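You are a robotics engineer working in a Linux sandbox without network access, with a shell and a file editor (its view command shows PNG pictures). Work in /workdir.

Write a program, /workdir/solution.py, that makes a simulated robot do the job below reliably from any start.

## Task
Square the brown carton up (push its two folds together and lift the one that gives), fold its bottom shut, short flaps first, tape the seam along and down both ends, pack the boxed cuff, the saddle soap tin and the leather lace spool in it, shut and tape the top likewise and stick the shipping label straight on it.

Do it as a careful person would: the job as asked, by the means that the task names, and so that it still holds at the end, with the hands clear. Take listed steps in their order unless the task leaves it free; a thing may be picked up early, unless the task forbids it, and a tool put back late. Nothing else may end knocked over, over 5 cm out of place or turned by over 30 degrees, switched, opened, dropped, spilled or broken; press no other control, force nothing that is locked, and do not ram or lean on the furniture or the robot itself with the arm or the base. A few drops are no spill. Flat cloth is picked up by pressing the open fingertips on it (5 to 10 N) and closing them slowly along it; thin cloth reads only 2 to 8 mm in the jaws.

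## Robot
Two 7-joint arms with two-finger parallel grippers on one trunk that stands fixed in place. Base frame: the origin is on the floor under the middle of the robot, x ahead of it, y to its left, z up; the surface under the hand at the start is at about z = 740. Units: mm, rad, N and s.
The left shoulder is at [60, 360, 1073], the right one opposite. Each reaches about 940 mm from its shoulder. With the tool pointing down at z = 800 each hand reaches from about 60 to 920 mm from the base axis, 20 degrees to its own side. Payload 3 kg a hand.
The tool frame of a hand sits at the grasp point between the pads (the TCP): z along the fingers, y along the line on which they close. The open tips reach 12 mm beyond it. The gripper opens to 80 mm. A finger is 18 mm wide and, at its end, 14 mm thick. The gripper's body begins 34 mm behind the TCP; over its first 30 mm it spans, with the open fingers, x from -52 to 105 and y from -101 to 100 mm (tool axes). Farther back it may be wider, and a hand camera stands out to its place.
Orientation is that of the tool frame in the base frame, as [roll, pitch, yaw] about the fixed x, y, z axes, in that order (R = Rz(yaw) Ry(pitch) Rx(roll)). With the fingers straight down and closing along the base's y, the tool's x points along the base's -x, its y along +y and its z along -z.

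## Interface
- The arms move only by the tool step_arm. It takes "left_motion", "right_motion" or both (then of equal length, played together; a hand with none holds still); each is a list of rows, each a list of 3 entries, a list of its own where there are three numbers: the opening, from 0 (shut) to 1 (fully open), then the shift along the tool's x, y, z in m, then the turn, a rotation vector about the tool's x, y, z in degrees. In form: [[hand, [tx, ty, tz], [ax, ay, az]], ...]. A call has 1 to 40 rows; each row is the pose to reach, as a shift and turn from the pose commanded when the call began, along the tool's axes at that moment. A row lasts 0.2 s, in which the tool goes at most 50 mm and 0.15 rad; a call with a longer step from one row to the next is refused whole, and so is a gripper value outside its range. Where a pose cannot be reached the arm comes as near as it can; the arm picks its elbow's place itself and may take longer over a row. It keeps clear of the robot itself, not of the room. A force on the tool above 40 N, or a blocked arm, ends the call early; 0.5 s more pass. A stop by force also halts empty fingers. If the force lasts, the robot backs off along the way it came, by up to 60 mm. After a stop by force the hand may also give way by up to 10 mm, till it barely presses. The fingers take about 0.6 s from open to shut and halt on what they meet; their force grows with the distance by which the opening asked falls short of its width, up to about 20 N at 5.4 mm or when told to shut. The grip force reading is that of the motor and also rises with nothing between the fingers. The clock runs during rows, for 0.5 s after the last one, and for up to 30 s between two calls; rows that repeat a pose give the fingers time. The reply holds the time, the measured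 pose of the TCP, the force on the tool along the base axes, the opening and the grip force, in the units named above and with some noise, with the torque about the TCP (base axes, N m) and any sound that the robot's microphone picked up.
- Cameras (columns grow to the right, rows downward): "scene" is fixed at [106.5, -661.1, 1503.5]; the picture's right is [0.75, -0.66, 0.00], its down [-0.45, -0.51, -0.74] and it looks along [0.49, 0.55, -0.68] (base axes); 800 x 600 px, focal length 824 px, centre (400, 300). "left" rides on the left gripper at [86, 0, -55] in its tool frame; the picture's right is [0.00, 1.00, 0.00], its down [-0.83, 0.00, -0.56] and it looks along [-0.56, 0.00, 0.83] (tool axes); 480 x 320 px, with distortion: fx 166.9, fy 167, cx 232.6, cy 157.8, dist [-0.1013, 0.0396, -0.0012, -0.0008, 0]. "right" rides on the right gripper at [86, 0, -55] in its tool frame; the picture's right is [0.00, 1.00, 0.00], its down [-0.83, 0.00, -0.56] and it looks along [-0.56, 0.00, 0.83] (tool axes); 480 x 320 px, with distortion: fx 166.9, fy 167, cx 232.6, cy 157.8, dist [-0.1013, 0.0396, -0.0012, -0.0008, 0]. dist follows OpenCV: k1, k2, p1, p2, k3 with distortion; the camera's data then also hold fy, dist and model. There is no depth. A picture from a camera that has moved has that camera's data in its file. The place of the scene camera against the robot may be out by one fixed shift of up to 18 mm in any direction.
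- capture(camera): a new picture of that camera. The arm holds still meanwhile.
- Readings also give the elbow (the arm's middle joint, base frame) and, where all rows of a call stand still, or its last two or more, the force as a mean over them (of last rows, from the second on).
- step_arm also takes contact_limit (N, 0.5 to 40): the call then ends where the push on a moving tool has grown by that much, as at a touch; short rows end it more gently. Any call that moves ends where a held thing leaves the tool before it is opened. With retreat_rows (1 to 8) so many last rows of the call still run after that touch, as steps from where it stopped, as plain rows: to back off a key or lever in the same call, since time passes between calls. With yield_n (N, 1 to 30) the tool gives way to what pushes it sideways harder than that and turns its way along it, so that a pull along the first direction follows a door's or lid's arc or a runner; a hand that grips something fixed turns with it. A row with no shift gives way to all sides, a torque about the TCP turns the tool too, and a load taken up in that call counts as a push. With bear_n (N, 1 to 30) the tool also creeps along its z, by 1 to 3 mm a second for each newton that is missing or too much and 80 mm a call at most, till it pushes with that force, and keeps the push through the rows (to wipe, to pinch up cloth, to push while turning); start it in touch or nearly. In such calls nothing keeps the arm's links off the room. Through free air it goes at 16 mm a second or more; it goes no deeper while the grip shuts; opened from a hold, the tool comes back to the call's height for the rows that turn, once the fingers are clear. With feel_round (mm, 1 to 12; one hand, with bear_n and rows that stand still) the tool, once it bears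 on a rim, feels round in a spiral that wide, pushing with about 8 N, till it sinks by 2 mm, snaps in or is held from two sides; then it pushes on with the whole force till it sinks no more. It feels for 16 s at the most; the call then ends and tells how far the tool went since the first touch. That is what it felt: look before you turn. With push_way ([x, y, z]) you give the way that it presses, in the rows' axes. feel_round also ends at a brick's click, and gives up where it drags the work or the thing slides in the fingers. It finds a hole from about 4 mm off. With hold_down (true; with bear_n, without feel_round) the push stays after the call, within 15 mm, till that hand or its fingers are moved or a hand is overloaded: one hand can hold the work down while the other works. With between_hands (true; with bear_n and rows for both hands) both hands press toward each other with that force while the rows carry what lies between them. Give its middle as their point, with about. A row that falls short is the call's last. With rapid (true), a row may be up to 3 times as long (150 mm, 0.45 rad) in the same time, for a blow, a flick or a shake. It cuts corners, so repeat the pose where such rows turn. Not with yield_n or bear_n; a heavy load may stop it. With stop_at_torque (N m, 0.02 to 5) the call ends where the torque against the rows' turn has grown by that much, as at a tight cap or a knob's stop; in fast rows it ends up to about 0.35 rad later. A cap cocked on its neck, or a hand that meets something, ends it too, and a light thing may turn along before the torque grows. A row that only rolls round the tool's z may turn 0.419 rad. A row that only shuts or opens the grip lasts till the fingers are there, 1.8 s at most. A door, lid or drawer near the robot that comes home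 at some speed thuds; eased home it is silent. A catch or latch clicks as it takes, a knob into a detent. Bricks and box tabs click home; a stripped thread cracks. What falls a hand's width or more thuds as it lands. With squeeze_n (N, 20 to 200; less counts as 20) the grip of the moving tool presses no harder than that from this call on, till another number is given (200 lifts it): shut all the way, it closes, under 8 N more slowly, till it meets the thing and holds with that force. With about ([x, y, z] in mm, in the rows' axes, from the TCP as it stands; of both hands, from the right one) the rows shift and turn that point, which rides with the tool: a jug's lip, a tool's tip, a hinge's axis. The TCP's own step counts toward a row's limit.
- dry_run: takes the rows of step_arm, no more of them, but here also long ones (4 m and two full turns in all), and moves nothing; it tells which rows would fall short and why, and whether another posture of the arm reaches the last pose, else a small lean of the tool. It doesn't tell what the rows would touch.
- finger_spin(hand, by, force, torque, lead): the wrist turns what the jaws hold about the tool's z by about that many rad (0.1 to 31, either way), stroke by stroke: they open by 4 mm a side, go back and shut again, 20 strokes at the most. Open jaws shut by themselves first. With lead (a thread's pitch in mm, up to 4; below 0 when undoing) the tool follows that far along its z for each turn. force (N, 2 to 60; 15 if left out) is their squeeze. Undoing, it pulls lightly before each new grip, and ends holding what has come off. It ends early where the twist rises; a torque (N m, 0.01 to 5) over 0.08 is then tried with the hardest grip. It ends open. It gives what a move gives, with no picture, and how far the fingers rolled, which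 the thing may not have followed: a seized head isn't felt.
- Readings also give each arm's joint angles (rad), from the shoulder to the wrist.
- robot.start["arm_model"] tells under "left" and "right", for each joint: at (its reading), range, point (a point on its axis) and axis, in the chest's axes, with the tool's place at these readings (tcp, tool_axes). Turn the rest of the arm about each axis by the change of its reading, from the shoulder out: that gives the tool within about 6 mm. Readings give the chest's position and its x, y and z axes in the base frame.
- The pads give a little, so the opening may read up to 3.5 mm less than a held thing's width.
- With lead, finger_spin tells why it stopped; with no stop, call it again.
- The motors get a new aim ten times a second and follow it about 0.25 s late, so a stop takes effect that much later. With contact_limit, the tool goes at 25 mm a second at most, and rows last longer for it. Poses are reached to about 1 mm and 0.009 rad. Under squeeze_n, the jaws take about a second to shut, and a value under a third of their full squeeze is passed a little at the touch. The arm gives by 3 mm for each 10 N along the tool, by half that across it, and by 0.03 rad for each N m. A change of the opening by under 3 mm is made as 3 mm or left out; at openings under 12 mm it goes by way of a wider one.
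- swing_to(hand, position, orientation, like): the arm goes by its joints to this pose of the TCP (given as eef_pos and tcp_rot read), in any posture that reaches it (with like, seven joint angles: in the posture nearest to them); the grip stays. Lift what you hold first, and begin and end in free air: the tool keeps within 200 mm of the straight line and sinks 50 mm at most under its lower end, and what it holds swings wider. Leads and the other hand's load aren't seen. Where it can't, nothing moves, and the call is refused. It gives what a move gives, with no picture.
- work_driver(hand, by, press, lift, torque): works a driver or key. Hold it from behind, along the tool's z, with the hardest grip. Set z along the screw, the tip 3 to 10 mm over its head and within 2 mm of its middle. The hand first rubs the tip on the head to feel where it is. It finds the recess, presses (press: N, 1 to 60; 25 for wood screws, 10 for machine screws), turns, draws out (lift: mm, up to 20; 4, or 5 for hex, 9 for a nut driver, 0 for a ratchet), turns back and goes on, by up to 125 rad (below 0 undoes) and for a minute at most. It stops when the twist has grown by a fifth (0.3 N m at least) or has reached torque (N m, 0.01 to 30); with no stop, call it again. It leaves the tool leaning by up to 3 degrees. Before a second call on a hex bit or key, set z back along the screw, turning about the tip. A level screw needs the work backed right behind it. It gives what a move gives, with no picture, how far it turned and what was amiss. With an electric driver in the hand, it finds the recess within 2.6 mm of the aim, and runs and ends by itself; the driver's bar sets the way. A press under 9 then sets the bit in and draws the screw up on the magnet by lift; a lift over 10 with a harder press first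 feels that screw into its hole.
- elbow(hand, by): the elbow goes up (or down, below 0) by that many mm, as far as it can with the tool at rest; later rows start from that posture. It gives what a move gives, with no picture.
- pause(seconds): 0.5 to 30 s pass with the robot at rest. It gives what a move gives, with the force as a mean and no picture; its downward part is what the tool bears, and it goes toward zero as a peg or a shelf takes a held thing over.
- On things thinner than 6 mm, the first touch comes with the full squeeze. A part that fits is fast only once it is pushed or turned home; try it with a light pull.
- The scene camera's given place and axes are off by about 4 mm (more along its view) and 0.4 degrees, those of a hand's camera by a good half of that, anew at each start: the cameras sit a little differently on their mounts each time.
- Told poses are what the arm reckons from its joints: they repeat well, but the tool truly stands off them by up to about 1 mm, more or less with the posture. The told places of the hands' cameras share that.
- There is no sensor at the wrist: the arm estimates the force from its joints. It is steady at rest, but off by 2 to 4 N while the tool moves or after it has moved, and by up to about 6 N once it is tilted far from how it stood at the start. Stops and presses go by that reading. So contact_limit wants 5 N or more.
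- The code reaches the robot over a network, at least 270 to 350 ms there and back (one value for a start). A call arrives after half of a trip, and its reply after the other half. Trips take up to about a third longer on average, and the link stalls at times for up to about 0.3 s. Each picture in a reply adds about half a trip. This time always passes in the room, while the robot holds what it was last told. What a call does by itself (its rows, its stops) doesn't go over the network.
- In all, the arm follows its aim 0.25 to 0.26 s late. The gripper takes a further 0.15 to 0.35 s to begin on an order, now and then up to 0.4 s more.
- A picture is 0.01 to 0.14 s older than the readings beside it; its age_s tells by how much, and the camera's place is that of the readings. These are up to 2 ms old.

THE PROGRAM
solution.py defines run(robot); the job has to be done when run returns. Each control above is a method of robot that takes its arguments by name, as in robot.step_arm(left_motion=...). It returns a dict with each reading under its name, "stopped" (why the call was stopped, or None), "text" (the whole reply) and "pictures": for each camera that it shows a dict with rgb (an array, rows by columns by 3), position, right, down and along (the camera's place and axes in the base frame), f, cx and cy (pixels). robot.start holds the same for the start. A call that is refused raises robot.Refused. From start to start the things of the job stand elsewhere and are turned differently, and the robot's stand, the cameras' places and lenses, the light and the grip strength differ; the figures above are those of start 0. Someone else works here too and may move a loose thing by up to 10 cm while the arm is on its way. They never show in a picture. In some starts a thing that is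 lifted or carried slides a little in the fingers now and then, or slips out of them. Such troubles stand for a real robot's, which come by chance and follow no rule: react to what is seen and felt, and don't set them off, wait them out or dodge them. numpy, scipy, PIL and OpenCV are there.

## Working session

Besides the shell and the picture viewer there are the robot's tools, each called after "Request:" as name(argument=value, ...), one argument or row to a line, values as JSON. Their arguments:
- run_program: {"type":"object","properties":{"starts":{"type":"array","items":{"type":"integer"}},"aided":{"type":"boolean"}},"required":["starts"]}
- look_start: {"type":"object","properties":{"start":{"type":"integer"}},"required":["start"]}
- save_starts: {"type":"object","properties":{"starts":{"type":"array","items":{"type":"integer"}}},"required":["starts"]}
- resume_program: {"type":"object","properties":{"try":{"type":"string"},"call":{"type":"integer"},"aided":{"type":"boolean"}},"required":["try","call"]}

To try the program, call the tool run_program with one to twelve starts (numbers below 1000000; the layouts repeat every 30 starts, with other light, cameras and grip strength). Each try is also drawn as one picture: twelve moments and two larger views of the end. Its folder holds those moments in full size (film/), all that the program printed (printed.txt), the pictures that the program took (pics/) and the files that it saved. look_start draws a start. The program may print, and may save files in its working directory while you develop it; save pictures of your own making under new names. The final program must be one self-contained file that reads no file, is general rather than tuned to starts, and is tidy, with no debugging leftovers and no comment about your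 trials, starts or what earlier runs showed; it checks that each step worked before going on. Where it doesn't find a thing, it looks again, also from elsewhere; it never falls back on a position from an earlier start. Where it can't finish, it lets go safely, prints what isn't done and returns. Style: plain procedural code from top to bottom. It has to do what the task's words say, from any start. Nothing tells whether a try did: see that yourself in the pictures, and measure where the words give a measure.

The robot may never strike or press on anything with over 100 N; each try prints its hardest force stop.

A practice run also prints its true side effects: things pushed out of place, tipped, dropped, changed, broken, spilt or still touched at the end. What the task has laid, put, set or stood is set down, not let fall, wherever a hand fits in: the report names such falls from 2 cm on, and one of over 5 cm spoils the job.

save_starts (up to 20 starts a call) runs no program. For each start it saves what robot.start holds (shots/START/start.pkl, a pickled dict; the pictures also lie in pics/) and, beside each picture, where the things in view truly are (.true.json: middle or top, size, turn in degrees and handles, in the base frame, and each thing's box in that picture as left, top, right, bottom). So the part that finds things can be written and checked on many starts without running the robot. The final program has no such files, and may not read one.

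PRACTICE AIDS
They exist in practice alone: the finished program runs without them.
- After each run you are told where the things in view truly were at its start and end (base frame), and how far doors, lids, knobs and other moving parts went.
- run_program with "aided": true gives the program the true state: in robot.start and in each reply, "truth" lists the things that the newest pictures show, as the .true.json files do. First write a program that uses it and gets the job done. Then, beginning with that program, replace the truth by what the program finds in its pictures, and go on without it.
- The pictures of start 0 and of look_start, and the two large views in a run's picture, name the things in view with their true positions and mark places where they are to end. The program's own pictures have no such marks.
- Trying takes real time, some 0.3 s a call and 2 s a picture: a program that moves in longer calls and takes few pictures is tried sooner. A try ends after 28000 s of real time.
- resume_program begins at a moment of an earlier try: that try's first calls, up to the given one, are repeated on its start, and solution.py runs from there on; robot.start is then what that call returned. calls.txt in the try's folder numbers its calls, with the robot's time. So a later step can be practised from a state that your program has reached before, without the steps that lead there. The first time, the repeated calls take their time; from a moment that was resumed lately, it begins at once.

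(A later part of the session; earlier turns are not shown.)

Request:
run_program(
  starts=[453,454,455,456,457,458,460,461,462,463,464,465],
)

```text
start 453: the program ran to its end; ended at 1457 s after 644 calls; force stops 0; side effects: none; picture: runs/128_start453/film.png
truly, at the start (base frame, mm): boxed cuff middle [368.0, 520.0, 758.0], turned -25.0 degrees; brown carton inside top [456.0, 173.0, 818.0], turned -88.0 degrees; saddle soap tin middle [376.0, 388.0, 753.0], turned 1.0 degrees; leather lace spool middle [565.0, 373.0, 758.0], turned -115.0 degrees; shipping label middle [572.0, -289.0, 815.0], turned -110.0 degrees; brown carton back top flap middle [593.0, 27.0, 751.0], turned to 0.0 degrees (shut 90.0, open 0.0); brown carton back wall middle [505.0, 24.0, 751.0], turned to 178.0 degrees (shut 90.0, open 0.0); carton leaflet middle [794.0, 74.0, 873.0], turned -90.0 degrees; brown carton back bottom flap middle [416.0, 22.0, 751.0], turned to 0.0 degrees (shut 90.0, open 0.0); label feeder middle [597.0, -298.0, 777.0], turned -110.0 degrees; brown carton front top flap middle [589.0, 176.0, 742.0], turned to 0.0 degrees (shut 90.0, open 0.0); brown carton left top flap middle [585.0, 206.0, 748.0], turned to 0.0 degrees (shut 90.0, open 0.0); brown carton left wall middle [500.0, 204.0, 748.0], turned to 2.0 degrees (shut 90.0, open 0.0); brown carton left bottom flap middle [415.0, 202.0, 748.0], turned to 0.0 degrees (shut 90.0, open 0.0); brown carton front bottom flap middle [412.0, 172.0, 742.0], turned to 0.0 degrees (shut 90.0, open 0.0); red tape gun middle [371.0, -319.0, 769.0], turned 96.0 degrees
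truly, at the end (base frame, mm): brown carton middle [493.0, 95.0, 792.0], turned 180.0 degrees; shipping label middle [489.0, 137.0, 845.0], turned -90.0 degrees; brown carton back top flap middle [487.0, 210.0, 843.0], turned to 90.2 degrees (shut 90.0, open 0.0); brown carton right top flap middle [421.0, 173.0, 839.0], turned to 90.4 degrees (shut 90.0, open 0.0); red tape gun middle [370.0, -317.0, 769.0], turned 95.0 degrees; brown carton back wall middle [487.0, 248.0, 792.0], turned to 92.5 degrees (shut 90.0, open 0.0); brown carton front top flap middle [493.0, 133.0, 843.0], turned to 90.3 degrees (shut 90.0, open 0.0); brown carton left top flap middle [558.0, 170.0, 839.0], turned to 90.0 degrees (shut 90.0, open 0.0); brown carton right wall middle [383.0, 172.0, 792.0], turned to 87.5 degrees (shut 90.0, open 0.0); label feeder middle [597.0, -298.0, 777.0], turned -110.0 degrees; brown carton left wall middle [596.0, 171.0, 792.0], turned to 87.5 degrees (shut 90.0, open 0.0)
truly, parts that move: brown carton back top flap turns from 90 (shut) to 0 (open) degrees: 0 at the start, -67.4 to 90.3 on the way, 90.2 at the end; brown carton back wall turns from 90 (shut) to 0 (open) degrees: 178 at the start, 45 to 178 on the way, 92.5 at the end; brown carton back bottom flap turns from 90 (shut) to 0 (open) degrees: 0 at the start, -0.4 to 90.4 on the way, 90 at the end; brown carton front top flap turns from 90 (shut) to 0 (open) degrees: 0 at the start, -66.3 to 90.4 on the way, 90.3 at the end; brown carton left top flap turns from 90 (shut) to 0 (open) degrees: 0 at the start, 0 to 148.3 on the way, 90 at the end; brown carton left wall turns from 90 (shut) to 0 (open) degrees: 2 at the start, 2 to 135 on the way, 87.5 at the end; brown carton left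 bottom flap turns from 90 (shut) to 0 (open) degrees: 0 at the start, 0 to 152.6 on the way, 89.7 at the end; brown carton front bottom flap turns from 90 (shut) to 0 (open) degrees: 0 at the start, 0 to 90.4 on the way, 90 at the end
The carton is packed, taped and labelled.

start 454: the program ran to its end; ended at 1451 s after 635 calls; force stops 0; side effects: none; picture: runs/128_start454/film.png
truly, at the start (base frame, mm): brown carton middle [453.0, 67.0, 742.0], turned -108.0 degrees; boxed cuff middle [320.0, 281.0, 758.0], turned -142.0 degrees; brown carton inside top [410.0, 80.0, 818.0], turned -108.0 degrees; saddle soap tin middle [496.0, 387.0, 753.0], turned -130.0 degrees; leather lace spool middle [520.0, 282.0, 758.0], turned -138.0 degrees; shipping label middle [513.0, -381.0, 815.0], turned -102.0 degrees; brown carton back top flap middle [492.0, -103.0, 751.0], turned to 0.0 degrees (shut 90.0, open 0.0); carton leaflet middle [739.0, -21.0, 873.0], turned -103.0 degrees; brown carton front top flap middle [538.0, 40.0, 742.0], turned to 0.0 degrees (shut 90.0, open 0.0); brown carton back wall middle [407.0, -76.0, 751.0], turned to 178.0 degrees (shut 90.0, open 0.0); brown carton left top flap middle [543.0, 70.0, 748.0], turned to 0.0 degrees (shut 90.0, open 0.0); brown carton left wall middle [462.0, 95.0, 748.0], turned to 2.0 degrees (shut 90.0, open 0.0); brown carton back bottom flap middle [323.0, -49.0, 751.0], turned to 0.0 degrees (shut 90.0, open 0.0); card bundle middle [740.0, 425.0, 761.0], turned -90.0 degrees; brown carton front bottom flap middle [368.0, 94.0, 742.0], turned to 0.0 degrees (shut 90.0, open 0.0); brown carton left bottom flap middle [381.0, 121.0, 748.0], turned to 0.0 degrees (shut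 90.0, open 0.0)
truly, at the end (base frame, mm): brown carton middle [459.0, -6.0, 792.0], turned 180.0 degrees; shipping label middle [457.0, 36.0, 845.0], turned -91.0 degrees; red tape gun middle [330.0, -360.0, 769.0], turned 73.0 degrees; label feeder middle [538.0, -386.0, 777.0], turned -102.0 degrees; brown carton back top flap middle [454.0, 110.0, 843.0], turned to 90.2 degrees (shut 90.0, open 0.0); brown carton back wall middle [454.0, 148.0, 792.0], turned to 92.5 degrees (shut 90.0, open 0.0); brown carton right top flap middle [388.0, 73.0, 837.0], turned to 92.7 degrees (shut 90.0, open 0.0); brown carton left top flap middle [525.0, 69.0, 839.0], turned to 90.0 degrees (shut 90.0, open 0.0); brown carton front top flap middle [460.0, 32.0, 843.0], turned to 90.3 degrees (shut 90.0, open 0.0); brown carton right wall middle [350.0, 72.0, 792.0], turned to 87.5 degrees (shut 90.0, open 0.0)
truly, parts that move: brown carton back top flap turns from 90 (shut) to 0 (open) degrees: 0 at the start, -67.7 to 90.3 on the way, 90.2 at the end; brown carton front top flap turns from 90 (shut) to 0 (open) degrees: 0 at the start, -66.8 to 90.4 on the way, 90.3 at the end; brown carton back wall turns from 90 (shut) to 0 (open) degrees: 178 at the start, 45 to 178 on the way, 92.5 at the end; brown carton left top flap turns from 90 (shut) to 0 (open) degrees: 0 at the start, -0.6 to 148.1 on the way, 90 at the end; brown carton left wall turns from 90 (shut) to 0 (open) degrees: 2 at the start, 2 to 135 on the way, 87.5 at the end; brown carton back bottom flap turns from 90 (shut) to 0 (open) degrees: 0 at the start, -0.2 to 90.4 on the way, 90 at the end; brown carton front bottom flap turns from 90 (shut) to 0 (open) degrees: 0 at the start, 0 to 90.4 on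 the way, 90 at the end; brown carton left bottom flap turns from 90 (shut) to 0 (open) degrees: 0 at the start, 0 to 152.6 on the way, 89.7 at the end
The carton is packed, taped and labelled.

start 455: the program ran to its end; ended at 1464 s after 649 calls; force stops 0; side effects: none; picture: runs/128_start455/film.png
truly, at the start (base frame, mm): brown carton middle [450.0, 69.0, 742.0], turned 23.0 degrees; boxed cuff middle [395.0, 384.0, 758.0], turned -131.0 degrees; brown carton inside top [467.0, 28.0, 818.0], turned 23.0 degrees; saddle soap tin middle [579.0, 485.0, 753.0], turned -127.0 degrees; leather lace spool middle [552.0, 375.0, 758.0], turned -158.0 degrees; shipping label middle [643.0, -320.0, 815.0], turned -124.0 degrees; brown carton front bottom flap middle [485.0, -13.0, 742.0], turned to 0.0 degrees (shut 90.0, open 0.0); brown carton left bottom flap middle [456.0, -21.0, 748.0], turned to 0.0 degrees (shut 90.0, open 0.0); brown carton back bottom flap middle [623.0, 47.0, 751.0], turned to 0.0 degrees (shut 90.0, open 0.0); brown carton left wall middle [422.0, 57.0, 748.0], turned to 2.0 degrees (shut 90.0, open 0.0); label feeder middle [664.0, -334.0, 777.0], turned -124.0 degrees; red tape gun middle [466.0, -352.0, 769.0], turned 83.0 degrees; carton leaflet middle [835.0, 19.0, 873.0], turned -106.0 degrees; brown carton back wall middle [587.0, 128.0, 751.0], turned to 178.0 degrees (shut 90.0, open 0.0); brown carton back top flap middle [552.0, 210.0, 751.0], turned to 0.0 degrees (shut 90.0, open 0.0); brown carton left top flap middle [388.0, 135.0, 748.0], turned to 0.0 degrees (shut 90.0, open 0.0)
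truly, at the end (base frame, mm): brown carton middle [496.0, 38.0, 792.0], turned 180.0 degrees; shipping label middle [493.0, 83.0, 845.0], turned -90.0 degrees; red tape gun middle [463.0, -352.0, 769.0], turned 79.0 degrees; brown carton back top flap middle [490.0, 154.0, 843.0], turned to 90.2 degrees (shut 90.0, open 0.0); brown carton back wall middle [490.0, 192.0, 792.0], turned to 92.5 degrees (shut 90.0, open 0.0); brown carton right top flap middle [424.0, 117.0, 838.0], turned to 92.3 degrees (shut 90.0, open 0.0); brown carton right wall middle [386.0, 116.0, 792.0], turned to 87.5 degrees (shut 90.0, open 0.0); brown carton left top flap middle [562.0, 113.0, 839.0], turned to 90.6 degrees (shut 90.0, open 0.0); brown carton front top flap middle [496.0, 76.0, 843.0], turned to 90.3 degrees (shut 90.0, open 0.0); label feeder middle [664.0, -334.0, 777.0], turned -124.0 degrees
truly, parts that move: brown carton front bottom flap turns from 90 (shut) to 0 (open) degrees: 0 at the start, 0 to 90.4 on the way, 90 at the end; brown carton left bottom flap turns from 90 (shut) to 0 (open) degrees: 0 at the start, 0 to 153.2 on the way, 89.8 at the end; brown carton back bottom flap turns from 90 (shut) to 0 (open) degrees: 0 at the start, 0 to 90.4 on the way, 90 at the end; brown carton left wall turns from 90 (shut) to 0 (open) degrees: 2 at the start, 2 to 135 on the way, 87.5 at the end; brown carton back wall turns from 90 (shut) to 0 (open) degrees: 178 at the start, 45 to 178 on the way, 92.5 at the end; brown carton back top flap turns from 90 (shut) to 0 (open) degrees: 0 at the start, -67.3 to 90.4 on the way, 90.2 at the end; brown carton left top flap turns from 90 (shut) to 0 (open) degrees: 0 at the start, -1.1 to 149.4 on the way, 90.6 at the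 end; brown carton front top flap turns from 90 (shut) to 0 (open) degrees: 0 at the start, -67 to 90.4 on the way, 90.3 at the end
The carton is packed, taped and labelled.

start 456: the program ran to its end; ended at 1447 s after 630 calls; force stops 0; side effects: none; picture: runs/128_start456/film.png
truly, at the start (base frame, mm): brown carton middle [400.0, -5.0, 742.0], turned -90.0 degrees; boxed cuff middle [530.0, 195.0, 758.0], turned -54.0 degrees; brown carton inside top [355.0, -5.0, 818.0], turned -90.0 degrees; saddle soap tin middle [503.0, 327.0, 753.0], turned 15.0 degrees; leather lace spool middle [398.0, 284.0, 758.0], turned -162.0 degrees; shipping label middle [510.0, -465.0, 815.0], turned -90.0 degrees; brown carton back top flap middle [489.0, -155.0, 751.0], turned to 0.0 degrees (shut 90.0, open 0.0); brown carton right top flap middle [485.0, -185.0, 744.0], turned to -0.0 degrees (shut 90.0, open 0.0); brown carton back wall middle [400.0, -155.0, 751.0], turned to 178.0 degrees (shut 90.0, open 0.0); brown carton right wall middle [400.0, -185.0, 744.0], turned to 2.0 degrees (shut 90.0, open 0.0); carton leaflet middle [769.0, -115.0, 873.0], turned -90.0 degrees; brown carton front top flap middle [489.0, -5.0, 742.0], turned to 0.0 degrees (shut 90.0, open 0.0); brown carton right bottom flap middle [315.0, -185.0, 744.0], turned to -0.0 degrees (shut 90.0, open 0.0); brown carton back bottom flap middle [311.0, -155.0, 751.0], turned to 0.0 degrees (shut 90.0, open 0.0); label feeder middle [536.0, -465.0, 777.0], turned -90.0 degrees; brown carton left top flap middle [485.0, 25.0, 748.0], turned to 0.0 degrees (shut 90.0, open 0.0)
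truly, at the end (base frame, mm): brown carton middle [474.0, -5.0, 792.0], turned 180.0 degrees; shipping label middle [471.0, 37.0, 845.0], turned -91.0 degrees; red tape gun middle [343.0, -483.0, 769.0], turned 87.0 degrees; label feeder middle [535.0, -465.0, 777.0], turned -90.0 degrees; brown carton back top flap middle [468.0, 111.0, 843.0], turned to 90.2 degrees (shut 90.0, open 0.0); brown carton back wall middle [468.0, 149.0, 792.0], turned to 92.5 degrees (shut 90.0, open 0.0); brown carton right top flap middle [402.0, 74.0, 837.0], turned to 92.5 degrees (shut 90.0, open 0.0); brown carton left top flap middle [540.0, 70.0, 838.0], turned to 91.5 degrees (shut 90.0, open 0.0); brown carton right wall middle [364.0, 72.0, 792.0], turned to 87.5 degrees (shut 90.0, open 0.0); brown carton front top flap middle [474.0, 33.0, 843.0], turned to 90.3 degrees (shut 90.0, open 0.0)
truly, parts that move: brown carton back top flap turns from 90 (shut) to 0 (open) degrees: 0 at the start, -67.7 to 90.4 on the way, 90.2 at the end; brown carton right top flap turns from 90 (shut) to 0 (open) degrees: -0 at the start, -0.5 to 152.6 on the way, 92.5 at the end; brown carton back wall turns from 90 (shut) to 0 (open) degrees: 178 at the start, 45 to 178 on the way, 92.5 at the end; brown carton right wall turns from 90 (shut) to 0 (open) degrees: 2 at the start, 2 to 135 on the way, 87.5 at the end; brown carton front top flap turns from 90 (shut) to 0 (open) degrees: 0 at the start, -67.4 to 90.4 on the way, 90.3 at the end; brown carton right bottom flap turns from 90 (shut) to 0 (open) degrees: -0 at the start, -0 to 152.4 on the way, 89.7 at the end; brown carton back bottom flap turns from 90 (shut) to 0 (open) degrees: 0 at the start, -0.3 to 90.4 on the way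, 90 at the end; brown carton left top flap turns from 90 (shut) to 0 (open) degrees: 0 at the start, -1.1 to 150.9 on the way, 91.5 at the end
The carton is packed, taped and labelled.

start 457: the program ran to its end; ended at 1465 s after 629 calls; force stops 0; side effects: none; picture: runs/128_start457/film.png
truly, at the start (base frame, mm): brown carton middle [450.0, 145.0, 742.0], turned -90.0 degrees; boxed cuff middle [310.0, 336.0, 758.0], turned -47.0 degrees; brown carton inside top [405.0, 145.0, 818.0], turned -90.0 degrees; saddle soap tin middle [585.0, 331.0, 753.0], turned -147.0 degrees; leather lace spool middle [318.0, 441.0, 758.0], turned -18.0 degrees; shipping label middle [560.0, -315.0, 815.0], turned -90.0 degrees; brown carton back wall middle [450.0, -5.0, 751.0], turned to 178.0 degrees (shut 90.0, open 0.0); brown carton back bottom flap middle [361.0, -5.0, 751.0], turned to 0.0 degrees (shut 90.0, open 0.0); brown carton back top flap middle [539.0, -5.0, 751.0], turned to 0.0 degrees (shut 90.0, open 0.0); brown carton left wall middle [450.0, 175.0, 748.0], turned to 2.0 degrees (shut 90.0, open 0.0); brown carton left bottom flap middle [365.0, 175.0, 748.0], turned to 0.0 degrees (shut 90.0, open 0.0); brown carton left top flap middle [535.0, 175.0, 748.0], turned to 0.0 degrees (shut 90.0, open 0.0); brown carton front bottom flap middle [361.0, 145.0, 742.0], turned to 0.0 degrees (shut 90.0, open 0.0); brown carton front top flap middle [539.0, 145.0, 742.0], turned to 0.0 degrees (shut 90.0, open 0.0); red tape gun middle [390.0, -331.0, 769.0], turned 90.0 degrees; label feeder middle [586.0, -315.0, 777.0], turned -90.0 degrees
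truly, at the end (base frame, mm): brown carton middle [493.0, 40.0, 792.0], turned 178.0 degrees; shipping label middle [493.0, 84.0, 845.0], turned -91.0 degrees; red tape gun middle [388.0, -324.0, 769.0], turned 90.0 degrees; brown carton back top flap middle [490.0, 156.0, 843.0], turned to 90.2 degrees (shut 90.0, open 0.0); brown carton right top flap middle [423.0, 120.0, 838.0], turned to 92.1 degrees (shut 90.0, open 0.0); brown carton back wall middle [491.0, 194.0, 792.0], turned to 92.5 degrees (shut 90.0, open 0.0); label feeder middle [586.0, -315.0, 777.0], turned -90.0 degrees; brown carton right wall middle [385.0, 120.0, 792.0], turned to 87.5 degrees (shut 90.0, open 0.0); brown carton left top flap middle [561.0, 113.0, 839.0], turned to 90.0 degrees (shut 90.0, open 0.0); brown carton front top flap middle [494.0, 78.0, 843.0], turned to 90.3 degrees (shut 90.0, open 0.0)
truly, parts that move: brown carton back wall turns from 90 (shut) to 0 (open) degrees: 178 at the start, 45 to 178 on the way, 92.5 at the end; brown carton back bottom flap turns from 90 (shut) to 0 (open) degrees: 0 at the start, 0 to 90.3 on the way, 90 at the end; brown carton back top flap turns from 90 (shut) to 0 (open) degrees: 0 at the start, -67.1 to 90.4 on the way, 90.2 at the end; brown carton left wall turns from 90 (shut) to 0 (open) degrees: 2 at the start, 2 to 135 on the way, 87.5 at the end; brown carton left bottom flap turns from 90 (shut) to 0 (open) degrees: 0 at the start, 0 to 152.3 on the way, 89.7 at the end; brown carton left top flap turns from 90 (shut) to 0 (open) degrees: 0 at the start, -1.6 to 148.3 on the way, 90 at the end; brown carton front bottom flap turns from 90 (shut) to 0 (open) degrees: 0 at the start, 0 to 90.4 on the way, 90 at the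 end; brown carton front top flap turns from 90 (shut) to 0 (open) degrees: 0 at the start, -66.4 to 90.4 on the way, 90.3 at the end
The carton is packed, taped and labelled.

start 458: the program ran to its end; ended at 1572 s after 664 calls; force stops 0; side effects: none; picture: runs/128_start458/film.png
truly, at the start (base frame, mm): brown carton middle [447.0, -18.0, 742.0], turned -62.0 degrees; boxed cuff middle [341.0, 300.0, 758.0], turned -2.0 degrees; brown carton inside top [407.0, -39.0, 818.0], turned -62.0 degrees; saddle soap tin middle [650.0, 80.0, 753.0], turned -26.0 degrees; leather lace spool middle [461.0, 231.0, 758.0], turned 23.0 degrees; shipping label middle [572.0, -375.0, 815.0], turned -64.0 degrees; label feeder middle [595.0, -363.0, 777.0], turned -64.0 degrees; brown carton left top flap middle [507.0, 49.0, 748.0], turned to 0.0 degrees (shut 90.0, open 0.0); brown carton back wall middle [518.0, -150.0, 751.0], turned to 178.0 degrees (shut 90.0, open 0.0); brown carton back top flap middle [596.0, -108.0, 751.0], turned to 0.0 degrees (shut 90.0, open 0.0); brown carton front top flap middle [525.0, 24.0, 742.0], turned to 0.0 degrees (shut 90.0, open 0.0); brown carton back bottom flap middle [440.0, -192.0, 751.0], turned to 0.0 degrees (shut 90.0, open 0.0); brown carton left wall middle [432.0, 8.0, 748.0], turned to 2.0 degrees (shut 90.0, open 0.0); carton leaflet middle [827.0, -89.0, 873.0], turned -89.0 degrees; card bundle middle [790.0, 375.0, 761.0], turned -90.0 degrees; red tape gun middle [379.0, -452.0, 769.0], turned 92.0 degrees
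truly, at the end (base frame, mm): brown carton middle [492.0, -4.0, 792.0], turned 178.0 degrees; shipping label middle [492.0, 41.0, 845.0], turned -91.0 degrees; red tape gun middle [383.0, -450.0, 769.0], turned 91.0 degrees; label feeder middle [595.0, -363.0, 777.0], turned -64.0 degrees; brown carton back top flap middle [489.0, 112.0, 843.0], turned to 90.2 degrees (shut 90.0, open 0.0); brown carton back wall middle [491.0, 150.0, 792.0], turned to 92.5 degrees (shut 90.0, open 0.0); brown carton right top flap middle [423.0, 77.0, 837.0], turned to 92.6 degrees (shut 90.0, open 0.0); brown carton right wall middle [385.0, 76.0, 792.0], turned to 87.5 degrees (shut 90.0, open 0.0); brown carton left top flap middle [560.0, 69.0, 838.0], turned to 91.6 degrees (shut 90.0, open 0.0); brown carton front top flap middle [493.0, 34.0, 843.0], turned to 90.3 degrees (shut 90.0, open 0.0)
truly, parts that move: brown carton left top flap turns from 90 (shut) to 0 (open) degrees: 0 at the start, -1.1 to 151 on the way, 91.6 at the end; brown carton back wall turns from 90 (shut) to 0 (open) degrees: 178 at the start, 45 to 178 on the way, 92.5 at the end; brown carton back top flap turns from 90 (shut) to 0 (open) degrees: 0 at the start, -67.1 to 90.4 on the way, 90.2 at the end; brown carton front top flap turns from 90 (shut) to 0 (open) degrees: 0 at the start, -67.4 to 90.4 on the way, 90.3 at the end; brown carton back bottom flap turns from 90 (shut) to 0 (open) degrees: 0 at the start, -0.1 to 90.4 on the way, 90 at the end; brown carton left wall turns from 90 (shut) to 0 (open) degrees: 2 at the start, 2 to 135 on the way, 87.5 at the end; brown carton front bottom flap turns from 90 (shut) to 0 (open) degrees: 0 at the start, 0 to 90.4 on the way, 90 at the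 end; brown carton left bottom flap turns from 90 (shut) to 0 (open) degrees: 0 at the start, 0 to 152.2 on the way, 89.7 at the end
The carton is packed, taped and labelled.

start 460: the program ran to its end; ended at 1413 s after 619 calls; force stops 0; side effects: none; picture: runs/128_start460/film.png
truly, at the start (base frame, mm): brown carton middle [528.0, -76.0, 742.0], turned -108.0 degrees; boxed cuff middle [355.0, 135.0, 758.0], turned 90.0 degrees; brown carton inside top [486.0, -62.0, 818.0], turned -108.0 degrees; saddle soap tin middle [514.0, 161.0, 753.0], turned -1.0 degrees; leather lace spool middle [530.0, 363.0, 758.0], turned -140.0 degrees; shipping label middle [606.0, -406.0, 815.0], turned -94.0 degrees; brown carton back wall middle [480.0, -219.0, 751.0], turned to 178.0 degrees (shut 90.0, open 0.0); brown carton back top flap middle [565.0, -247.0, 751.0], turned to 0.0 degrees (shut 90.0, open 0.0); brown carton right wall middle [471.0, -247.0, 744.0], turned to 2.0 degrees (shut 90.0, open 0.0); brown carton back bottom flap middle [396.0, -190.0, 751.0], turned to 0.0 degrees (shut 90.0, open 0.0); brown carton left wall middle [537.0, -48.0, 748.0], turned to 2.0 degrees (shut 90.0, open 0.0); brown carton right top flap middle [551.0, -274.0, 744.0], turned to -0.0 degrees (shut 90.0, open 0.0); brown carton front top flap middle [612.0, -104.0, 742.0], turned to 0.0 degrees (shut 90.0, open 0.0); brown carton right bottom flap middle [390.0, -220.0, 744.0], turned to -0.0 degrees (shut 90.0, open 0.0); brown carton front bottom flap middle [444.0, -48.0, 742.0], turned to 0.0 degrees (shut 90.0, open 0.0); brown carton left top flap middle [618.0, -75.0, 748.0], turned to 0.0 degrees (shut 90.0, open 0.0)
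truly, at the end (base frame, mm): brown carton middle [498.0, -3.0, 792.0], turned -179.0 degrees; shipping label middle [495.0, 37.0, 845.0], turned -90.0 degrees; red tape gun middle [402.0, -483.0, 769.0], turned 70.0 degrees; brown carton back top flap middle [491.0, 112.0, 843.0], turned to 90.2 degrees (shut 90.0, open 0.0); brown carton back wall middle [491.0, 151.0, 792.0], turned to 92.5 degrees (shut 90.0, open 0.0); label feeder middle [631.0, -408.0, 777.0], turned -93.0 degrees; brown carton right top flap middle [426.0, 75.0, 837.0], turned to 92.6 degrees (shut 90.0, open 0.0); brown carton left top flap middle [563.0, 73.0, 839.0], turned to 90.5 degrees (shut 90.0, open 0.0); brown carton right wall middle [388.0, 73.0, 792.0], turned to 87.5 degrees (shut 90.0, open 0.0); brown carton front top flap middle [498.0, 35.0, 843.0], turned to 90.3 degrees (shut 90.0, open 0.0)
truly, parts that move: brown carton back wall turns from 90 (shut) to 0 (open) degrees: 178 at the start, 45 to 178 on the way, 92.5 at the end; brown carton back top flap turns from 90 (shut) to 0 (open) degrees: 0 at the start, -67.4 to 90.4 on the way, 90.2 at the end; brown carton right wall turns from 90 (shut) to 0 (open) degrees: 2 at the start, 2 to 135 on the way, 87.5 at the end; brown carton back bottom flap turns from 90 (shut) to 0 (open) degrees: 0 at the start, -0.2 to 90.4 on the way, 90 at the end; brown carton left wall turns from 90 (shut) to 0 (open) degrees: 2 at the start, 2 to 135 on the way, 87.5 at the end; brown carton right top flap turns from 90 (shut) to 0 (open) degrees: -0 at the start, -0 to 152.7 on the way, 92.6 at the end; brown carton front top flap turns from 90 (shut) to 0 (open) degrees: 0 at the start, -66.6 to 90.4 on the way, 90.3 at the end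; brown carton right bottom flap turns from 90 (shut) to 0 (open) degrees: -0 at the start, -0 to 151.7 on the way, 89.7 at the end
The carton is packed, taped and labelled.

start 461: the program ran to its end; ended at 1467 s after 628 calls; force stops 0; side effects: none; picture: runs/128_start461/film.png
truly, at the start (base frame, mm): boxed cuff middle [485.0, 183.0, 758.0], turned -171.0 degrees; brown carton inside top [486.0, 26.0, 818.0], turned -162.0 degrees; saddle soap tin middle [403.0, 265.0, 753.0], turned -158.0 degrees; leather lace spool middle [463.0, 357.0, 758.0], turned -100.0 degrees; shipping label middle [510.0, -365.0, 815.0], turned -90.0 degrees; brown carton left top flap middle [554.0, -89.0, 748.0], turned to 0.0 degrees (shut 90.0, open 0.0); brown carton front top flap middle [527.0, -102.0, 742.0], turned to 0.0 degrees (shut 90.0, open 0.0); label feeder middle [536.0, -365.0, 777.0], turned -90.0 degrees; carton leaflet middle [769.0, -15.0, 873.0], turned -90.0 degrees; brown carton left wall middle [528.0, -8.0, 748.0], turned to 2.0 degrees (shut 90.0, open 0.0); brown carton back top flap middle [384.0, -147.0, 751.0], turned to 0.0 degrees (shut 90.0, open 0.0); brown carton back wall middle [357.0, -63.0, 751.0], turned to 178.0 degrees (shut 90.0, open 0.0); brown carton left bottom flap middle [502.0, 73.0, 748.0], turned to 0.0 degrees (shut 90.0, open 0.0); brown carton front bottom flap middle [473.0, 68.0, 742.0], turned to 0.0 degrees (shut 90.0, open 0.0); card bundle middle [740.0, 425.0, 761.0], turned -90.0 degrees; red tape gun middle [340.0, -381.0, 769.0], turned 90.0 degrees
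truly, at the end (base frame, mm): brown carton middle [472.0, -8.0, 792.0], turned 180.0 degrees; shipping label middle [472.0, 35.0, 845.0], turned -90.0 degrees; red tape gun middle [341.0, -377.0, 769.0], turned 89.0 degrees; label feeder middle [536.0, -365.0, 777.0], turned -90.0 degrees; brown carton back top flap middle [466.0, 108.0, 843.0], turned to 90.2 degrees (shut 90.0, open 0.0); brown carton back wall middle [466.0, 146.0, 792.0], turned to 92.5 degrees (shut 90.0, open 0.0); brown carton right top flap middle [400.0, 71.0, 839.0], turned to 90.7 degrees (shut 90.0, open 0.0); brown carton left top flap middle [538.0, 67.0, 838.0], turned to 91.0 degrees (shut 90.0, open 0.0); brown carton right wall middle [362.0, 70.0, 792.0], turned to 87.5 degrees (shut 90.0, open 0.0); brown carton front top flap middle [472.0, 30.0, 843.0], turned to 90.3 degrees (shut 90.0, open 0.0)
truly, parts that move: brown carton left top flap turns from 90 (shut) to 0 (open) degrees: 0 at the start, 0 to 150.1 on the way, 91 at the end; brown carton front top flap turns from 90 (shut) to 0 (open) degrees: 0 at the start, -67.3 to 90.4 on the way, 90.3 at the end; brown carton left wall turns from 90 (shut) to 0 (open) degrees: 2 at the start, 2 to 135 on the way, 87.5 at the end; brown carton back top flap turns from 90 (shut) to 0 (open) degrees: 0 at the start, -67.7 to 90.3 on the way, 90.2 at the end; brown carton back wall turns from 90 (shut) to 0 (open) degrees: 178 at the start, 45 to 178 on the way, 92.5 at the end; brown carton left bottom flap turns from 90 (shut) to 0 (open) degrees: 0 at the start, 0 to 150.2 on the way, 89.7 at the end; brown carton front bottom flap turns from 90 (shut) to 0 (open) degrees: 0 at the start, 0 to 90.4 on the way, 90 at the end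; brown carton back bottom flap turns from 90 (shut) to 0 (open) degrees: 0 at the start, -0.4 to 90.4 on the way, 90 at the end
The carton is packed, taped and labelled.

start 462: the program ran to its end; ended at 1595 s after 714 calls; force stops 1, the hardest at 40 N; side effects: none; picture: runs/128_start462/film.png
truly, at the start (base frame, mm): brown carton middle [381.0, 202.0, 742.0], turned -97.0 degrees; boxed cuff middle [598.0, 256.0, 758.0], turned -72.0 degrees; brown carton inside top [337.0, 207.0, 818.0], turned -97.0 degrees; saddle soap tin middle [469.0, 357.0, 753.0], turned -92.0 degrees; leather lace spool middle [321.0, 435.0, 758.0], turned 46.0 degrees; shipping label middle [454.0, -284.0, 815.0], turned -88.0 degrees; carton leaflet middle [761.0, 79.0, 873.0], turned -89.0 degrees; brown carton left wall middle [385.0, 232.0, 748.0], turned to 2.0 degrees (shut 90.0, open 0.0); brown carton left bottom flap middle [300.0, 241.0, 748.0], turned to 0.0 degrees (shut 90.0, open 0.0); brown carton left top flap middle [469.0, 222.0, 748.0], turned to 0.0 degrees (shut 90.0, open 0.0); brown carton back top flap middle [452.0, 43.0, 751.0], turned to 0.0 degrees (shut 90.0, open 0.0); brown carton front bottom flap middle [293.0, 212.0, 742.0], turned to 0.0 degrees (shut 90.0, open 0.0); brown carton front top flap middle [469.0, 191.0, 742.0], turned to 0.0 degrees (shut 90.0, open 0.0); brown carton back wall middle [364.0, 53.0, 751.0], turned to 178.0 degrees (shut 90.0, open 0.0)
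truly, at the end (base frame, mm): brown carton middle [463.0, 81.0, 792.0], turned 179.0 degrees; shipping label middle [461.0, 127.0, 845.0], turned -90.0 degrees; brown carton back top flap middle [459.0, 197.0, 843.0], turned to 90.2 degrees (shut 90.0, open 0.0); brown carton right top flap middle [393.0, 161.0, 837.0], turned to 93.0 degrees (shut 90.0, open 0.0); brown carton back wall middle [459.0, 235.0, 792.0], turned to 92.5 degrees (shut 90.0, open 0.0); label feeder middle [480.0, -283.0, 777.0], turned -88.0 degrees; red tape gun middle [309.0, -323.0, 769.0], turned 90.0 degrees; brown carton left top flap middle [530.0, 156.0, 839.0], turned to 90.2 degrees (shut 90.0, open 0.0); brown carton front top flap middle [464.0, 120.0, 843.0], turned to 90.3 degrees (shut 90.0, open 0.0); brown carton right wall middle [355.0, 160.0, 792.0], turned to 87.5 degrees (shut 90.0, open 0.0); brown carton left wall middle [568.0, 157.0, 792.0], turned to 87.5 degrees (shut 90.0, open 0.0)
truly, parts that move: brown carton left wall turns from 90 (shut) to 0 (open) degrees: 2 at the start, 2 to 135 on the way, 87.5 at the end; brown carton left bottom flap turns from 90 (shut) to 0 (open) degrees: 0 at the start, 0 to 155 on the way, 90.9 at the end; brown carton left top flap turns from 90 (shut) to 0 (open) degrees: 0 at the start, -0.9 to 148.7 on the way, 90.2 at the end; brown carton back top flap turns from 90 (shut) to 0 (open) degrees: 0 at the start, -67.7 to 90.4 on the way, 90.2 at the end; brown carton front bottom flap turns from 90 (shut) to 0 (open) degrees: 0 at the start, 0 to 90.4 on the way, 90 at the end; brown carton front top flap turns from 90 (shut) to 0 (open) degrees: 0 at the start, -66.9 to 90.4 on the way, 90.3 at the end; brown carton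 back wall turns from 90 (shut) to 0 (open) degrees: 178 at the start, 45 to 178 on the way, 92.5 at the end; brown carton back bottom flap turns from 90 (shut) to 0 (open) degrees: 0 at the start, -0.1 to 90.4 on the way, 90 at the end
The carton is packed, taped and labelled.

start 463: the program ran to its end; ended at 1356 s after 586 calls; force stops 1, the hardest at 40 N; side effects: none; picture: runs/128_start463/film.png
truly, at the start (base frame, mm): brown carton middle [410.0, 28.0, 742.0], turned -92.0 degrees; boxed cuff middle [370.0, 320.0, 758.0], turned -160.0 degrees; brown carton inside top [365.0, 29.0, 818.0], turned -92.0 degrees; saddle soap tin middle [438.0, 214.0, 753.0], turned -69.0 degrees; leather lace spool middle [495.0, 433.0, 758.0], turned -32.0 degrees; shipping label middle [591.0, -434.0, 815.0], turned -124.0 degrees; carton leaflet middle [792.0, -54.0, 873.0], turned -101.0 degrees; brown carton back top flap middle [492.0, -126.0, 751.0], turned to 0.0 degrees (shut 90.0, open 0.0); brown carton back wall middle [403.0, -122.0, 751.0], turned to 178.0 degrees (shut 90.0, open 0.0); brown carton front top flap middle [498.0, 24.0, 742.0], turned to 0.0 degrees (shut 90.0, open 0.0); brown carton left top flap middle [496.0, 54.0, 748.0], turned to 0.0 degrees (shut 90.0, open 0.0); brown carton left wall middle [411.0, 58.0, 748.0], turned to 2.0 degrees (shut 90.0, open 0.0); brown carton left bottom flap middle [326.0, 61.0, 748.0], turned to 0.0 degrees (shut 90.0, open 0.0); label feeder middle [612.0, -448.0, 777.0], turned -124.0 degrees; brown carton front bottom flap middle [321.0, 31.0, 742.0], turned to 0.0 degrees (shut 90.0, open 0.0); brown carton back bottom flap middle [315.0, -119.0, 751.0], turned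 to 0.0 degrees (shut 90.0, open 0.0)
truly, at the end (base frame, mm): brown carton middle [495.0, -4.0, 792.0], turned 180.0 degrees; shipping label middle [495.0, 37.0, 845.0], turned -90.0 degrees; red tape gun middle [398.0, -480.0, 769.0], turned 96.0 degrees; brown carton back top flap middle [490.0, 111.0, 843.0], turned to 90.2 degrees (shut 90.0, open 0.0); label feeder middle [612.0, -448.0, 777.0], turned -124.0 degrees; brown carton back wall middle [490.0, 149.0, 792.0], turned to 92.5 degrees (shut 90.0, open 0.0); brown carton right top flap middle [424.0, 74.0, 837.0], turned to 92.5 degrees (shut 90.0, open 0.0); brown carton right wall middle [386.0, 73.0, 792.0], turned to 87.5 degrees (shut 90.0, open 0.0); brown carton left top flap middle [561.0, 71.0, 838.0], turned to 92.2 degrees (shut 90.0, open 0.0); brown carton front top flap middle [495.0, 34.0, 843.0], turned to 90.3 degrees (shut 90.0, open 0.0)
truly, parts that move: brown carton back top flap turns from 90 (shut) to 0 (open) degrees: 0 at the start, -67.5 to 90.4 on the way, 90.2 at the end; brown carton back wall turns from 90 (shut) to 0 (open) degrees: 178 at the start, 45 to 178 on the way, 92.5 at the end; brown carton front top flap turns from 90 (shut) to 0 (open) degrees: 0 at the start, -67.6 to 90.4 on the way, 90.3 at the end; brown carton left top flap turns from 90 (shut) to 0 (open) degrees: 0 at the start, -0.6 to 152 on the way, 92.2 at the end; brown carton left wall turns from 90 (shut) to 0 (open) degrees: 2 at the start, 2 to 135 on the way, 87.5 at the end; brown carton left bottom flap turns from 90 (shut) to 0 (open) degrees: 0 at the start, 0 to 152.6 on the way, 89.7 at the end; brown carton front bottom flap turns from 90 (shut) to 0 (open) degrees: 0 at the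 start, 0 to 90.4 on the way, 90 at the end; brown carton back bottom flap turns from 90 (shut) to 0 (open) degrees: 0 at the start, -0.4 to 90.4 on the way, 90 at the end
The carton is packed, taped and labelled.

start 464: the program ran to its end; ended at 1476 s after 630 calls; force stops 0; side effects: none; picture: runs/128_start464/film.png
truly, at the start (base frame, mm): brown carton middle [384.0, 57.0, 742.0], turned -59.0 degrees; boxed cuff middle [520.0, 318.0, 758.0], turned 78.0 degrees; brown carton inside top [346.0, 34.0, 818.0], turned -59.0 degrees; saddle soap tin middle [346.0, 278.0, 753.0], turned -157.0 degrees; leather lace spool middle [551.0, 163.0, 758.0], turned 69.0 degrees; shipping label middle [512.0, -330.0, 815.0], turned -68.0 degrees; brown carton back wall middle [461.0, -71.0, 751.0], turned to 178.0 degrees (shut 90.0, open 0.0); brown carton back top flap middle [537.0, -26.0, 751.0], turned to 0.0 degrees (shut 90.0, open 0.0); brown carton back bottom flap middle [385.0, -117.0, 751.0], turned to 0.0 degrees (shut 90.0, open 0.0); brown carton front top flap middle [460.0, 103.0, 742.0], turned to 0.0 degrees (shut 90.0, open 0.0); brown carton left wall middle [369.0, 83.0, 748.0], turned to 2.0 degrees (shut 90.0, open 0.0); brown carton left top flap middle [442.0, 127.0, 748.0], turned to 0.0 degrees (shut 90.0, open 0.0); brown carton front bottom flap middle [308.0, 12.0, 742.0], turned to 0.0 degrees (shut 90.0, open 0.0); brown carton left bottom flap middle [296.0, 40.0, 748.0], turned to 0.0 degrees (shut 90.0, open 0.0); carton leaflet middle [757.0, -13.0, 873.0], turned -96.0 degrees; label feeder middle [536.0, -320.0, 777.0], turned -68.0 degrees
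truly, at the end (base frame, mm): brown carton middle [470.0, 10.0, 792.0], turned -179.0 degrees; shipping label middle [467.0, 48.0, 845.0], turned -90.0 degrees; red tape gun middle [350.0, -377.0, 769.0], turned 92.0 degrees; label feeder middle [536.0, -320.0, 777.0], turned -68.0 degrees; brown carton back top flap middle [462.0, 125.0, 843.0], turned to 90.2 degrees (shut 90.0, open 0.0); brown carton back wall middle [462.0, 163.0, 792.0], turned to 92.5 degrees (shut 90.0, open 0.0); brown carton right top flap middle [397.0, 87.0, 838.0], turned to 92.0 degrees (shut 90.0, open 0.0); brown carton left top flap middle [535.0, 86.0, 838.0], turned to 92.0 degrees (shut 90.0, open 0.0); brown carton front top flap middle [470.0, 48.0, 843.0], turned to 90.3 degrees (shut 90.0, open 0.0); brown carton right wall middle [359.0, 85.0, 792.0], turned to 87.5 degrees (shut 90.0, open 0.0)
truly, parts that move: brown carton back wall turns from 90 (shut) to 0 (open) degrees: 178 at the start, 45 to 178 on the way, 92.5 at the end; brown carton back top flap turns from 90 (shut) to 0 (open) degrees: 0 at the start, -67 to 90.4 on the way, 90.2 at the end; brown carton back bottom flap turns from 90 (shut) to 0 (open) degrees: 0 at the start, -0.1 to 90.4 on the way, 90 at the end; brown carton front top flap turns from 90 (shut) to 0 (open) degrees: 0 at the start, -67.4 to 90.4 on the way, 90.3 at the end; brown carton left wall turns from 90 (shut) to 0 (open) degrees: 2 at the start, 2 to 135 on the way, 87.5 at the end; brown carton left top flap turns from 90 (shut) to 0 (open) degrees: 0 at the start, -0.8 to 151.8 on the way, 92 at the end; brown carton front bottom flap turns from 90 (shut) to 0 (open) degrees: 0 at the start, 0 to 90.4 on the way, 90 at the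 end; brown carton left bottom flap turns from 90 (shut) to 0 (open) degrees: 0 at the start, 0 to 152.9 on the way, 89.7 at the end
The carton is packed, taped and labelled.

start 465: the program ran to its end; ended at 1460 s after 651 calls; force stops 0; side effects: none; picture: runs/128_start465/film.png
truly, at the start (base frame, mm): brown carton middle [479.0, 94.0, 742.0], turned -90.0 degrees; boxed cuff middle [496.0, 359.0, 758.0], turned 130.0 degrees; brown carton inside top [434.0, 93.0, 818.0], turned -90.0 degrees; saddle soap tin middle [386.0, 328.0, 753.0], turned 88.0 degrees; leather lace spool middle [618.0, 279.0, 758.0], turned 7.0 degrees; shipping label middle [524.0, -328.0, 815.0], turned -100.0 degrees; carton leaflet middle [793.0, -76.0, 873.0], turned -88.0 degrees; brown carton back top flap middle [569.0, -56.0, 751.0], turned to 0.0 degrees (shut 90.0, open 0.0); brown carton back wall middle [480.0, -56.0, 751.0], turned to 178.0 degrees (shut 90.0, open 0.0); brown carton left wall middle [478.0, 124.0, 748.0], turned to 2.0 degrees (shut 90.0, open 0.0); label feeder middle [549.0, -332.0, 777.0], turned -100.0 degrees; brown carton left bottom flap middle [394.0, 123.0, 748.0], turned to 0.0 degrees (shut 90.0, open 0.0); brown carton left top flap middle [563.0, 124.0, 748.0], turned to 0.0 degrees (shut 90.0, open 0.0); brown carton front bottom flap middle [390.0, 93.0, 742.0], turned to 0.0 degrees (shut 90.0, open 0.0); brown carton front top flap middle [568.0, 94.0, 742.0], turned to 0.0 degrees (shut 90.0, open 0.0); brown carton back bottom flap middle [391.0, -57.0, 751.0], turned to 0.0 degrees (shut 90.0, open 0.0)
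truly, at the end (base frame, mm): brown carton middle [488.0, 16.0, 792.0], turned 179.0 degrees; shipping label middle [488.0, 59.0, 845.0], turned -90.0 degrees; red tape gun middle [353.0, -448.0, 769.0], turned 90.0 degrees; label feeder middle [549.0, -332.0, 777.0], turned -100.0 degrees; brown carton back top flap middle [483.0, 131.0, 843.0], turned to 90.2 degrees (shut 90.0, open 0.0); brown carton back wall middle [484.0, 170.0, 792.0], turned to 92.5 degrees (shut 90.0, open 0.0); brown carton right top flap middle [417.0, 95.0, 838.0], turned to 91.3 degrees (shut 90.0, open 0.0); brown carton left top flap middle [554.0, 90.0, 838.0], turned to 91.4 degrees (shut 90.0, open 0.0); brown carton right wall middle [379.0, 94.0, 792.0], turned to 87.5 degrees (shut 90.0, open 0.0); brown carton front top flap middle [488.0, 54.0, 843.0], turned to 90.3 degrees (shut 90.0, open 0.0)
truly, parts that move: brown carton back top flap turns from 90 (shut) to 0 (open) degrees: 0 at the start, -67.4 to 90.4 on the way, 90.2 at the end; brown carton back wall turns from 90 (shut) to 0 (open) degrees: 178 at the start, 45 to 178 on the way, 92.5 at the end; brown carton left wall turns from 90 (shut) to 0 (open) degrees: 2 at the start, 2 to 135 on the way, 87.5 at the end; brown carton left bottom flap turns from 90 (shut) to 0 (open) degrees: 0 at the start, 0 to 152.9 on the way, 89.7 at the end; brown carton left top flap turns from 90 (shut) to 0 (open) degrees: 0 at the start, -1.4 to 150.8 on the way, 91.4 at the end; brown carton front bottom flap turns from 90 (shut) to 0 (open) degrees: 0 at the start, 0 to 90.4 on the way, 90 at the end; brown carton front top flap turns from 90 (shut) to 0 (open) degrees: 0 at the start, -67.2 to 90.4 on the way, 90.3 at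 the end; brown carton back bottom flap turns from 90 (shut) to 0 (open) degrees: 0 at the start, 0 to 90.4 on the way, 90 at the end
The carton is packed, taped and labelled.
```

```bash
cd /workdir; cat > ver.py <<'EOF'
import sys,glob,cv2,numpy as np
rows=[]
for d in sorted(glob.glob(f'/workdir/runs/{sys.argv[1]}_start*'),key=lambda d:int(d.split('start')[-1])):
    fs=sorted(glob.glob(d+'/pics/*_left.png'),key=lambda s:int(s.split('/')[-1].split('_')[0]))
    ims=[cv2.imread(f) for f in fs]
    def crop(i): return ims[i][35:215,145:325]
    def mag(i):
        b,g,r=np.log(np.float32(ims[i][70:180,190:280])+6).transpose(2,0,1); return ((g-(r+b)/2<-0.3)&(r-b<0.8)).sum()
    def tape(i):
        b,g,r=np.log(np.float32(ims[i][70:180,215:250])+6).transpose(2,0,1); return np.median(r-b)-np.median((np.log(np.float32(ims[i][70:180,255:270,2])+6)-np.log(np.float32(ims[i][70:180,255:270,0])+6)))
    n=len(ims)
    first=next((i for i in range(n//2,n) if mag(i)>150 and mag(i)<1500),n-1)
    bottom=max(range(n//3,first),key=tape)
    t=np.hstack([crop(bottom),crop(max(n-11,0)),crop(-1)]).copy()
    cv2.putText(t,d.split('start')[-1],(2,14),0,0.5,(0,255,0),1); rows.append(t)
while len(rows)%3: rows.append(0*rows[0])
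cv2.imwrite('/workdir/tmp/a.png',np.vstack([np.hstack(rows[i:i+3]) for i in range(0,len(rows),3)]))
EOF
python ver.py 128
```

```text
(no output)
```

View /workdir/tmp/a.png

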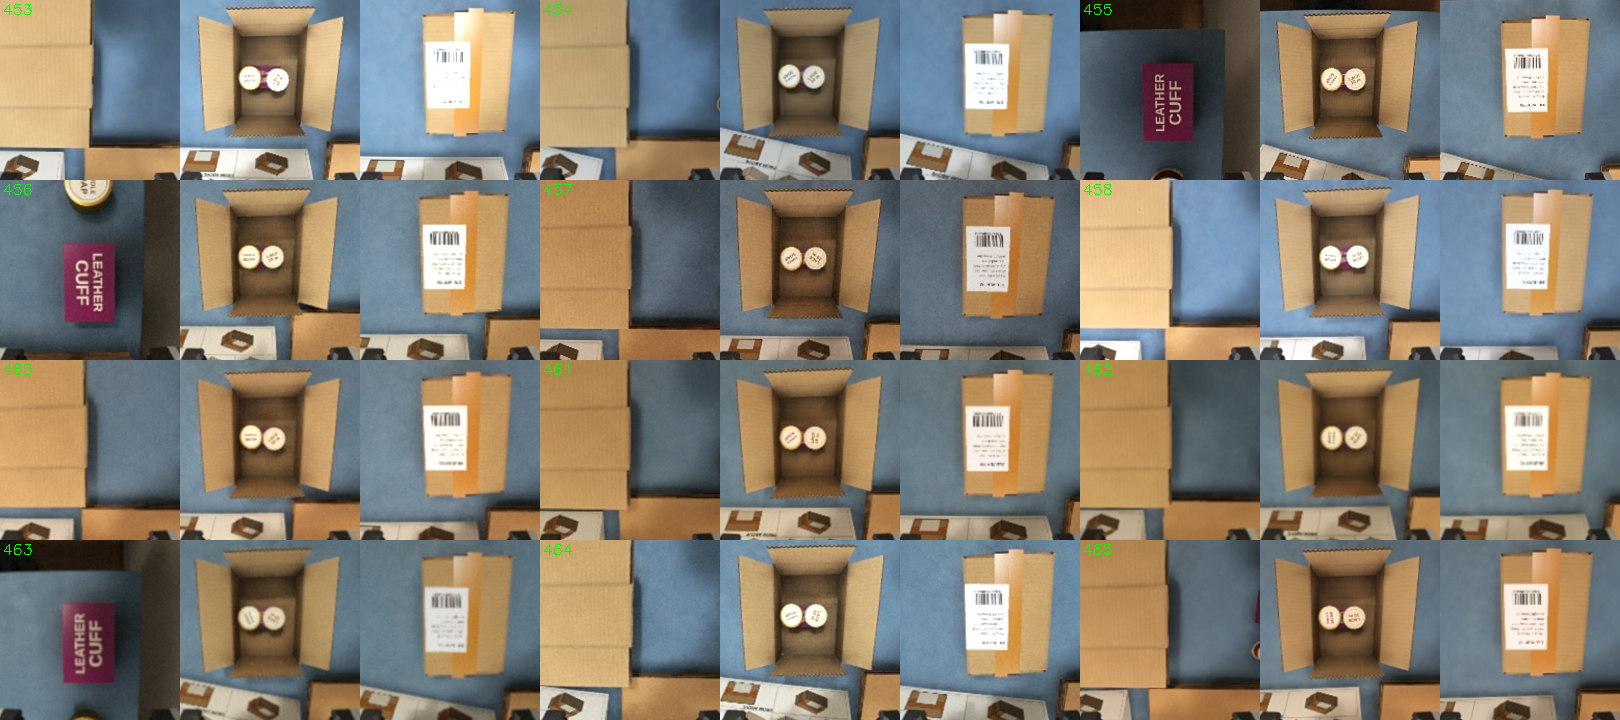

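```bash
cd /workdir; cat > ver.py <<'EOF'
import sys,glob,cv2,numpy as np
rows=[]
for d in sorted(glob.glob(f'/workdir/runs/{sys.argv[1]}_start*'),key=lambda d:int(d.split('start')[-1])):
    fs=sorted(glob.glob(d+'/pics/*_left.png'),key=lambda s:int(s.split('/')[-1].split('_')[0]))
    ims=[cv2.imread(f) for f in fs]
    def crop(i): return ims[i][35:215,155:315]
    def mag(i):
        b,g,r=np.log(np.float32(ims[i][70:220,190:280])+6).transpose(2,0,1); return ((g-(r+b)/2<-0.3)&(r-b<0.8)).sum()
    n=len(ims)
    c=next((i for i in range(n//2,n) if mag(i)>1500),n-1)
    film=sorted(glob.glob(d+'/film/*'))
    t=np.hstack([crop(c-10),crop(c-8),crop(c-2),crop(max(n-11,0)),crop(-1)]).copy()
    cv2.putText(t,d.split('start')[-1],(2,14),0,0.5,(0,255,0),1); rows.append(t)
while len(rows)%2: rows.append(0*rows[0])
cv2.imwrite('/workdir/tmp/a.png',np.vstack([np.hstack(rows[i:i+2]) for i in range(0,len(rows),2)]))
EOF
python ver.py 128; ls runs/128_start462/ runs/128_start462/film
```

```text
runs/128_start462/:
calls.txt
film
film.png
pics
printed.txt
solution.py

runs/128_start462/film:
00_0s.png
01_52s.png
02_87s.png
03_146s.png
04_230s.png
05_371s.png
06_536s.png
07_754s.png
08_927s.png
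09_1146s.png
10_1341s.png
11_1595s.png
```

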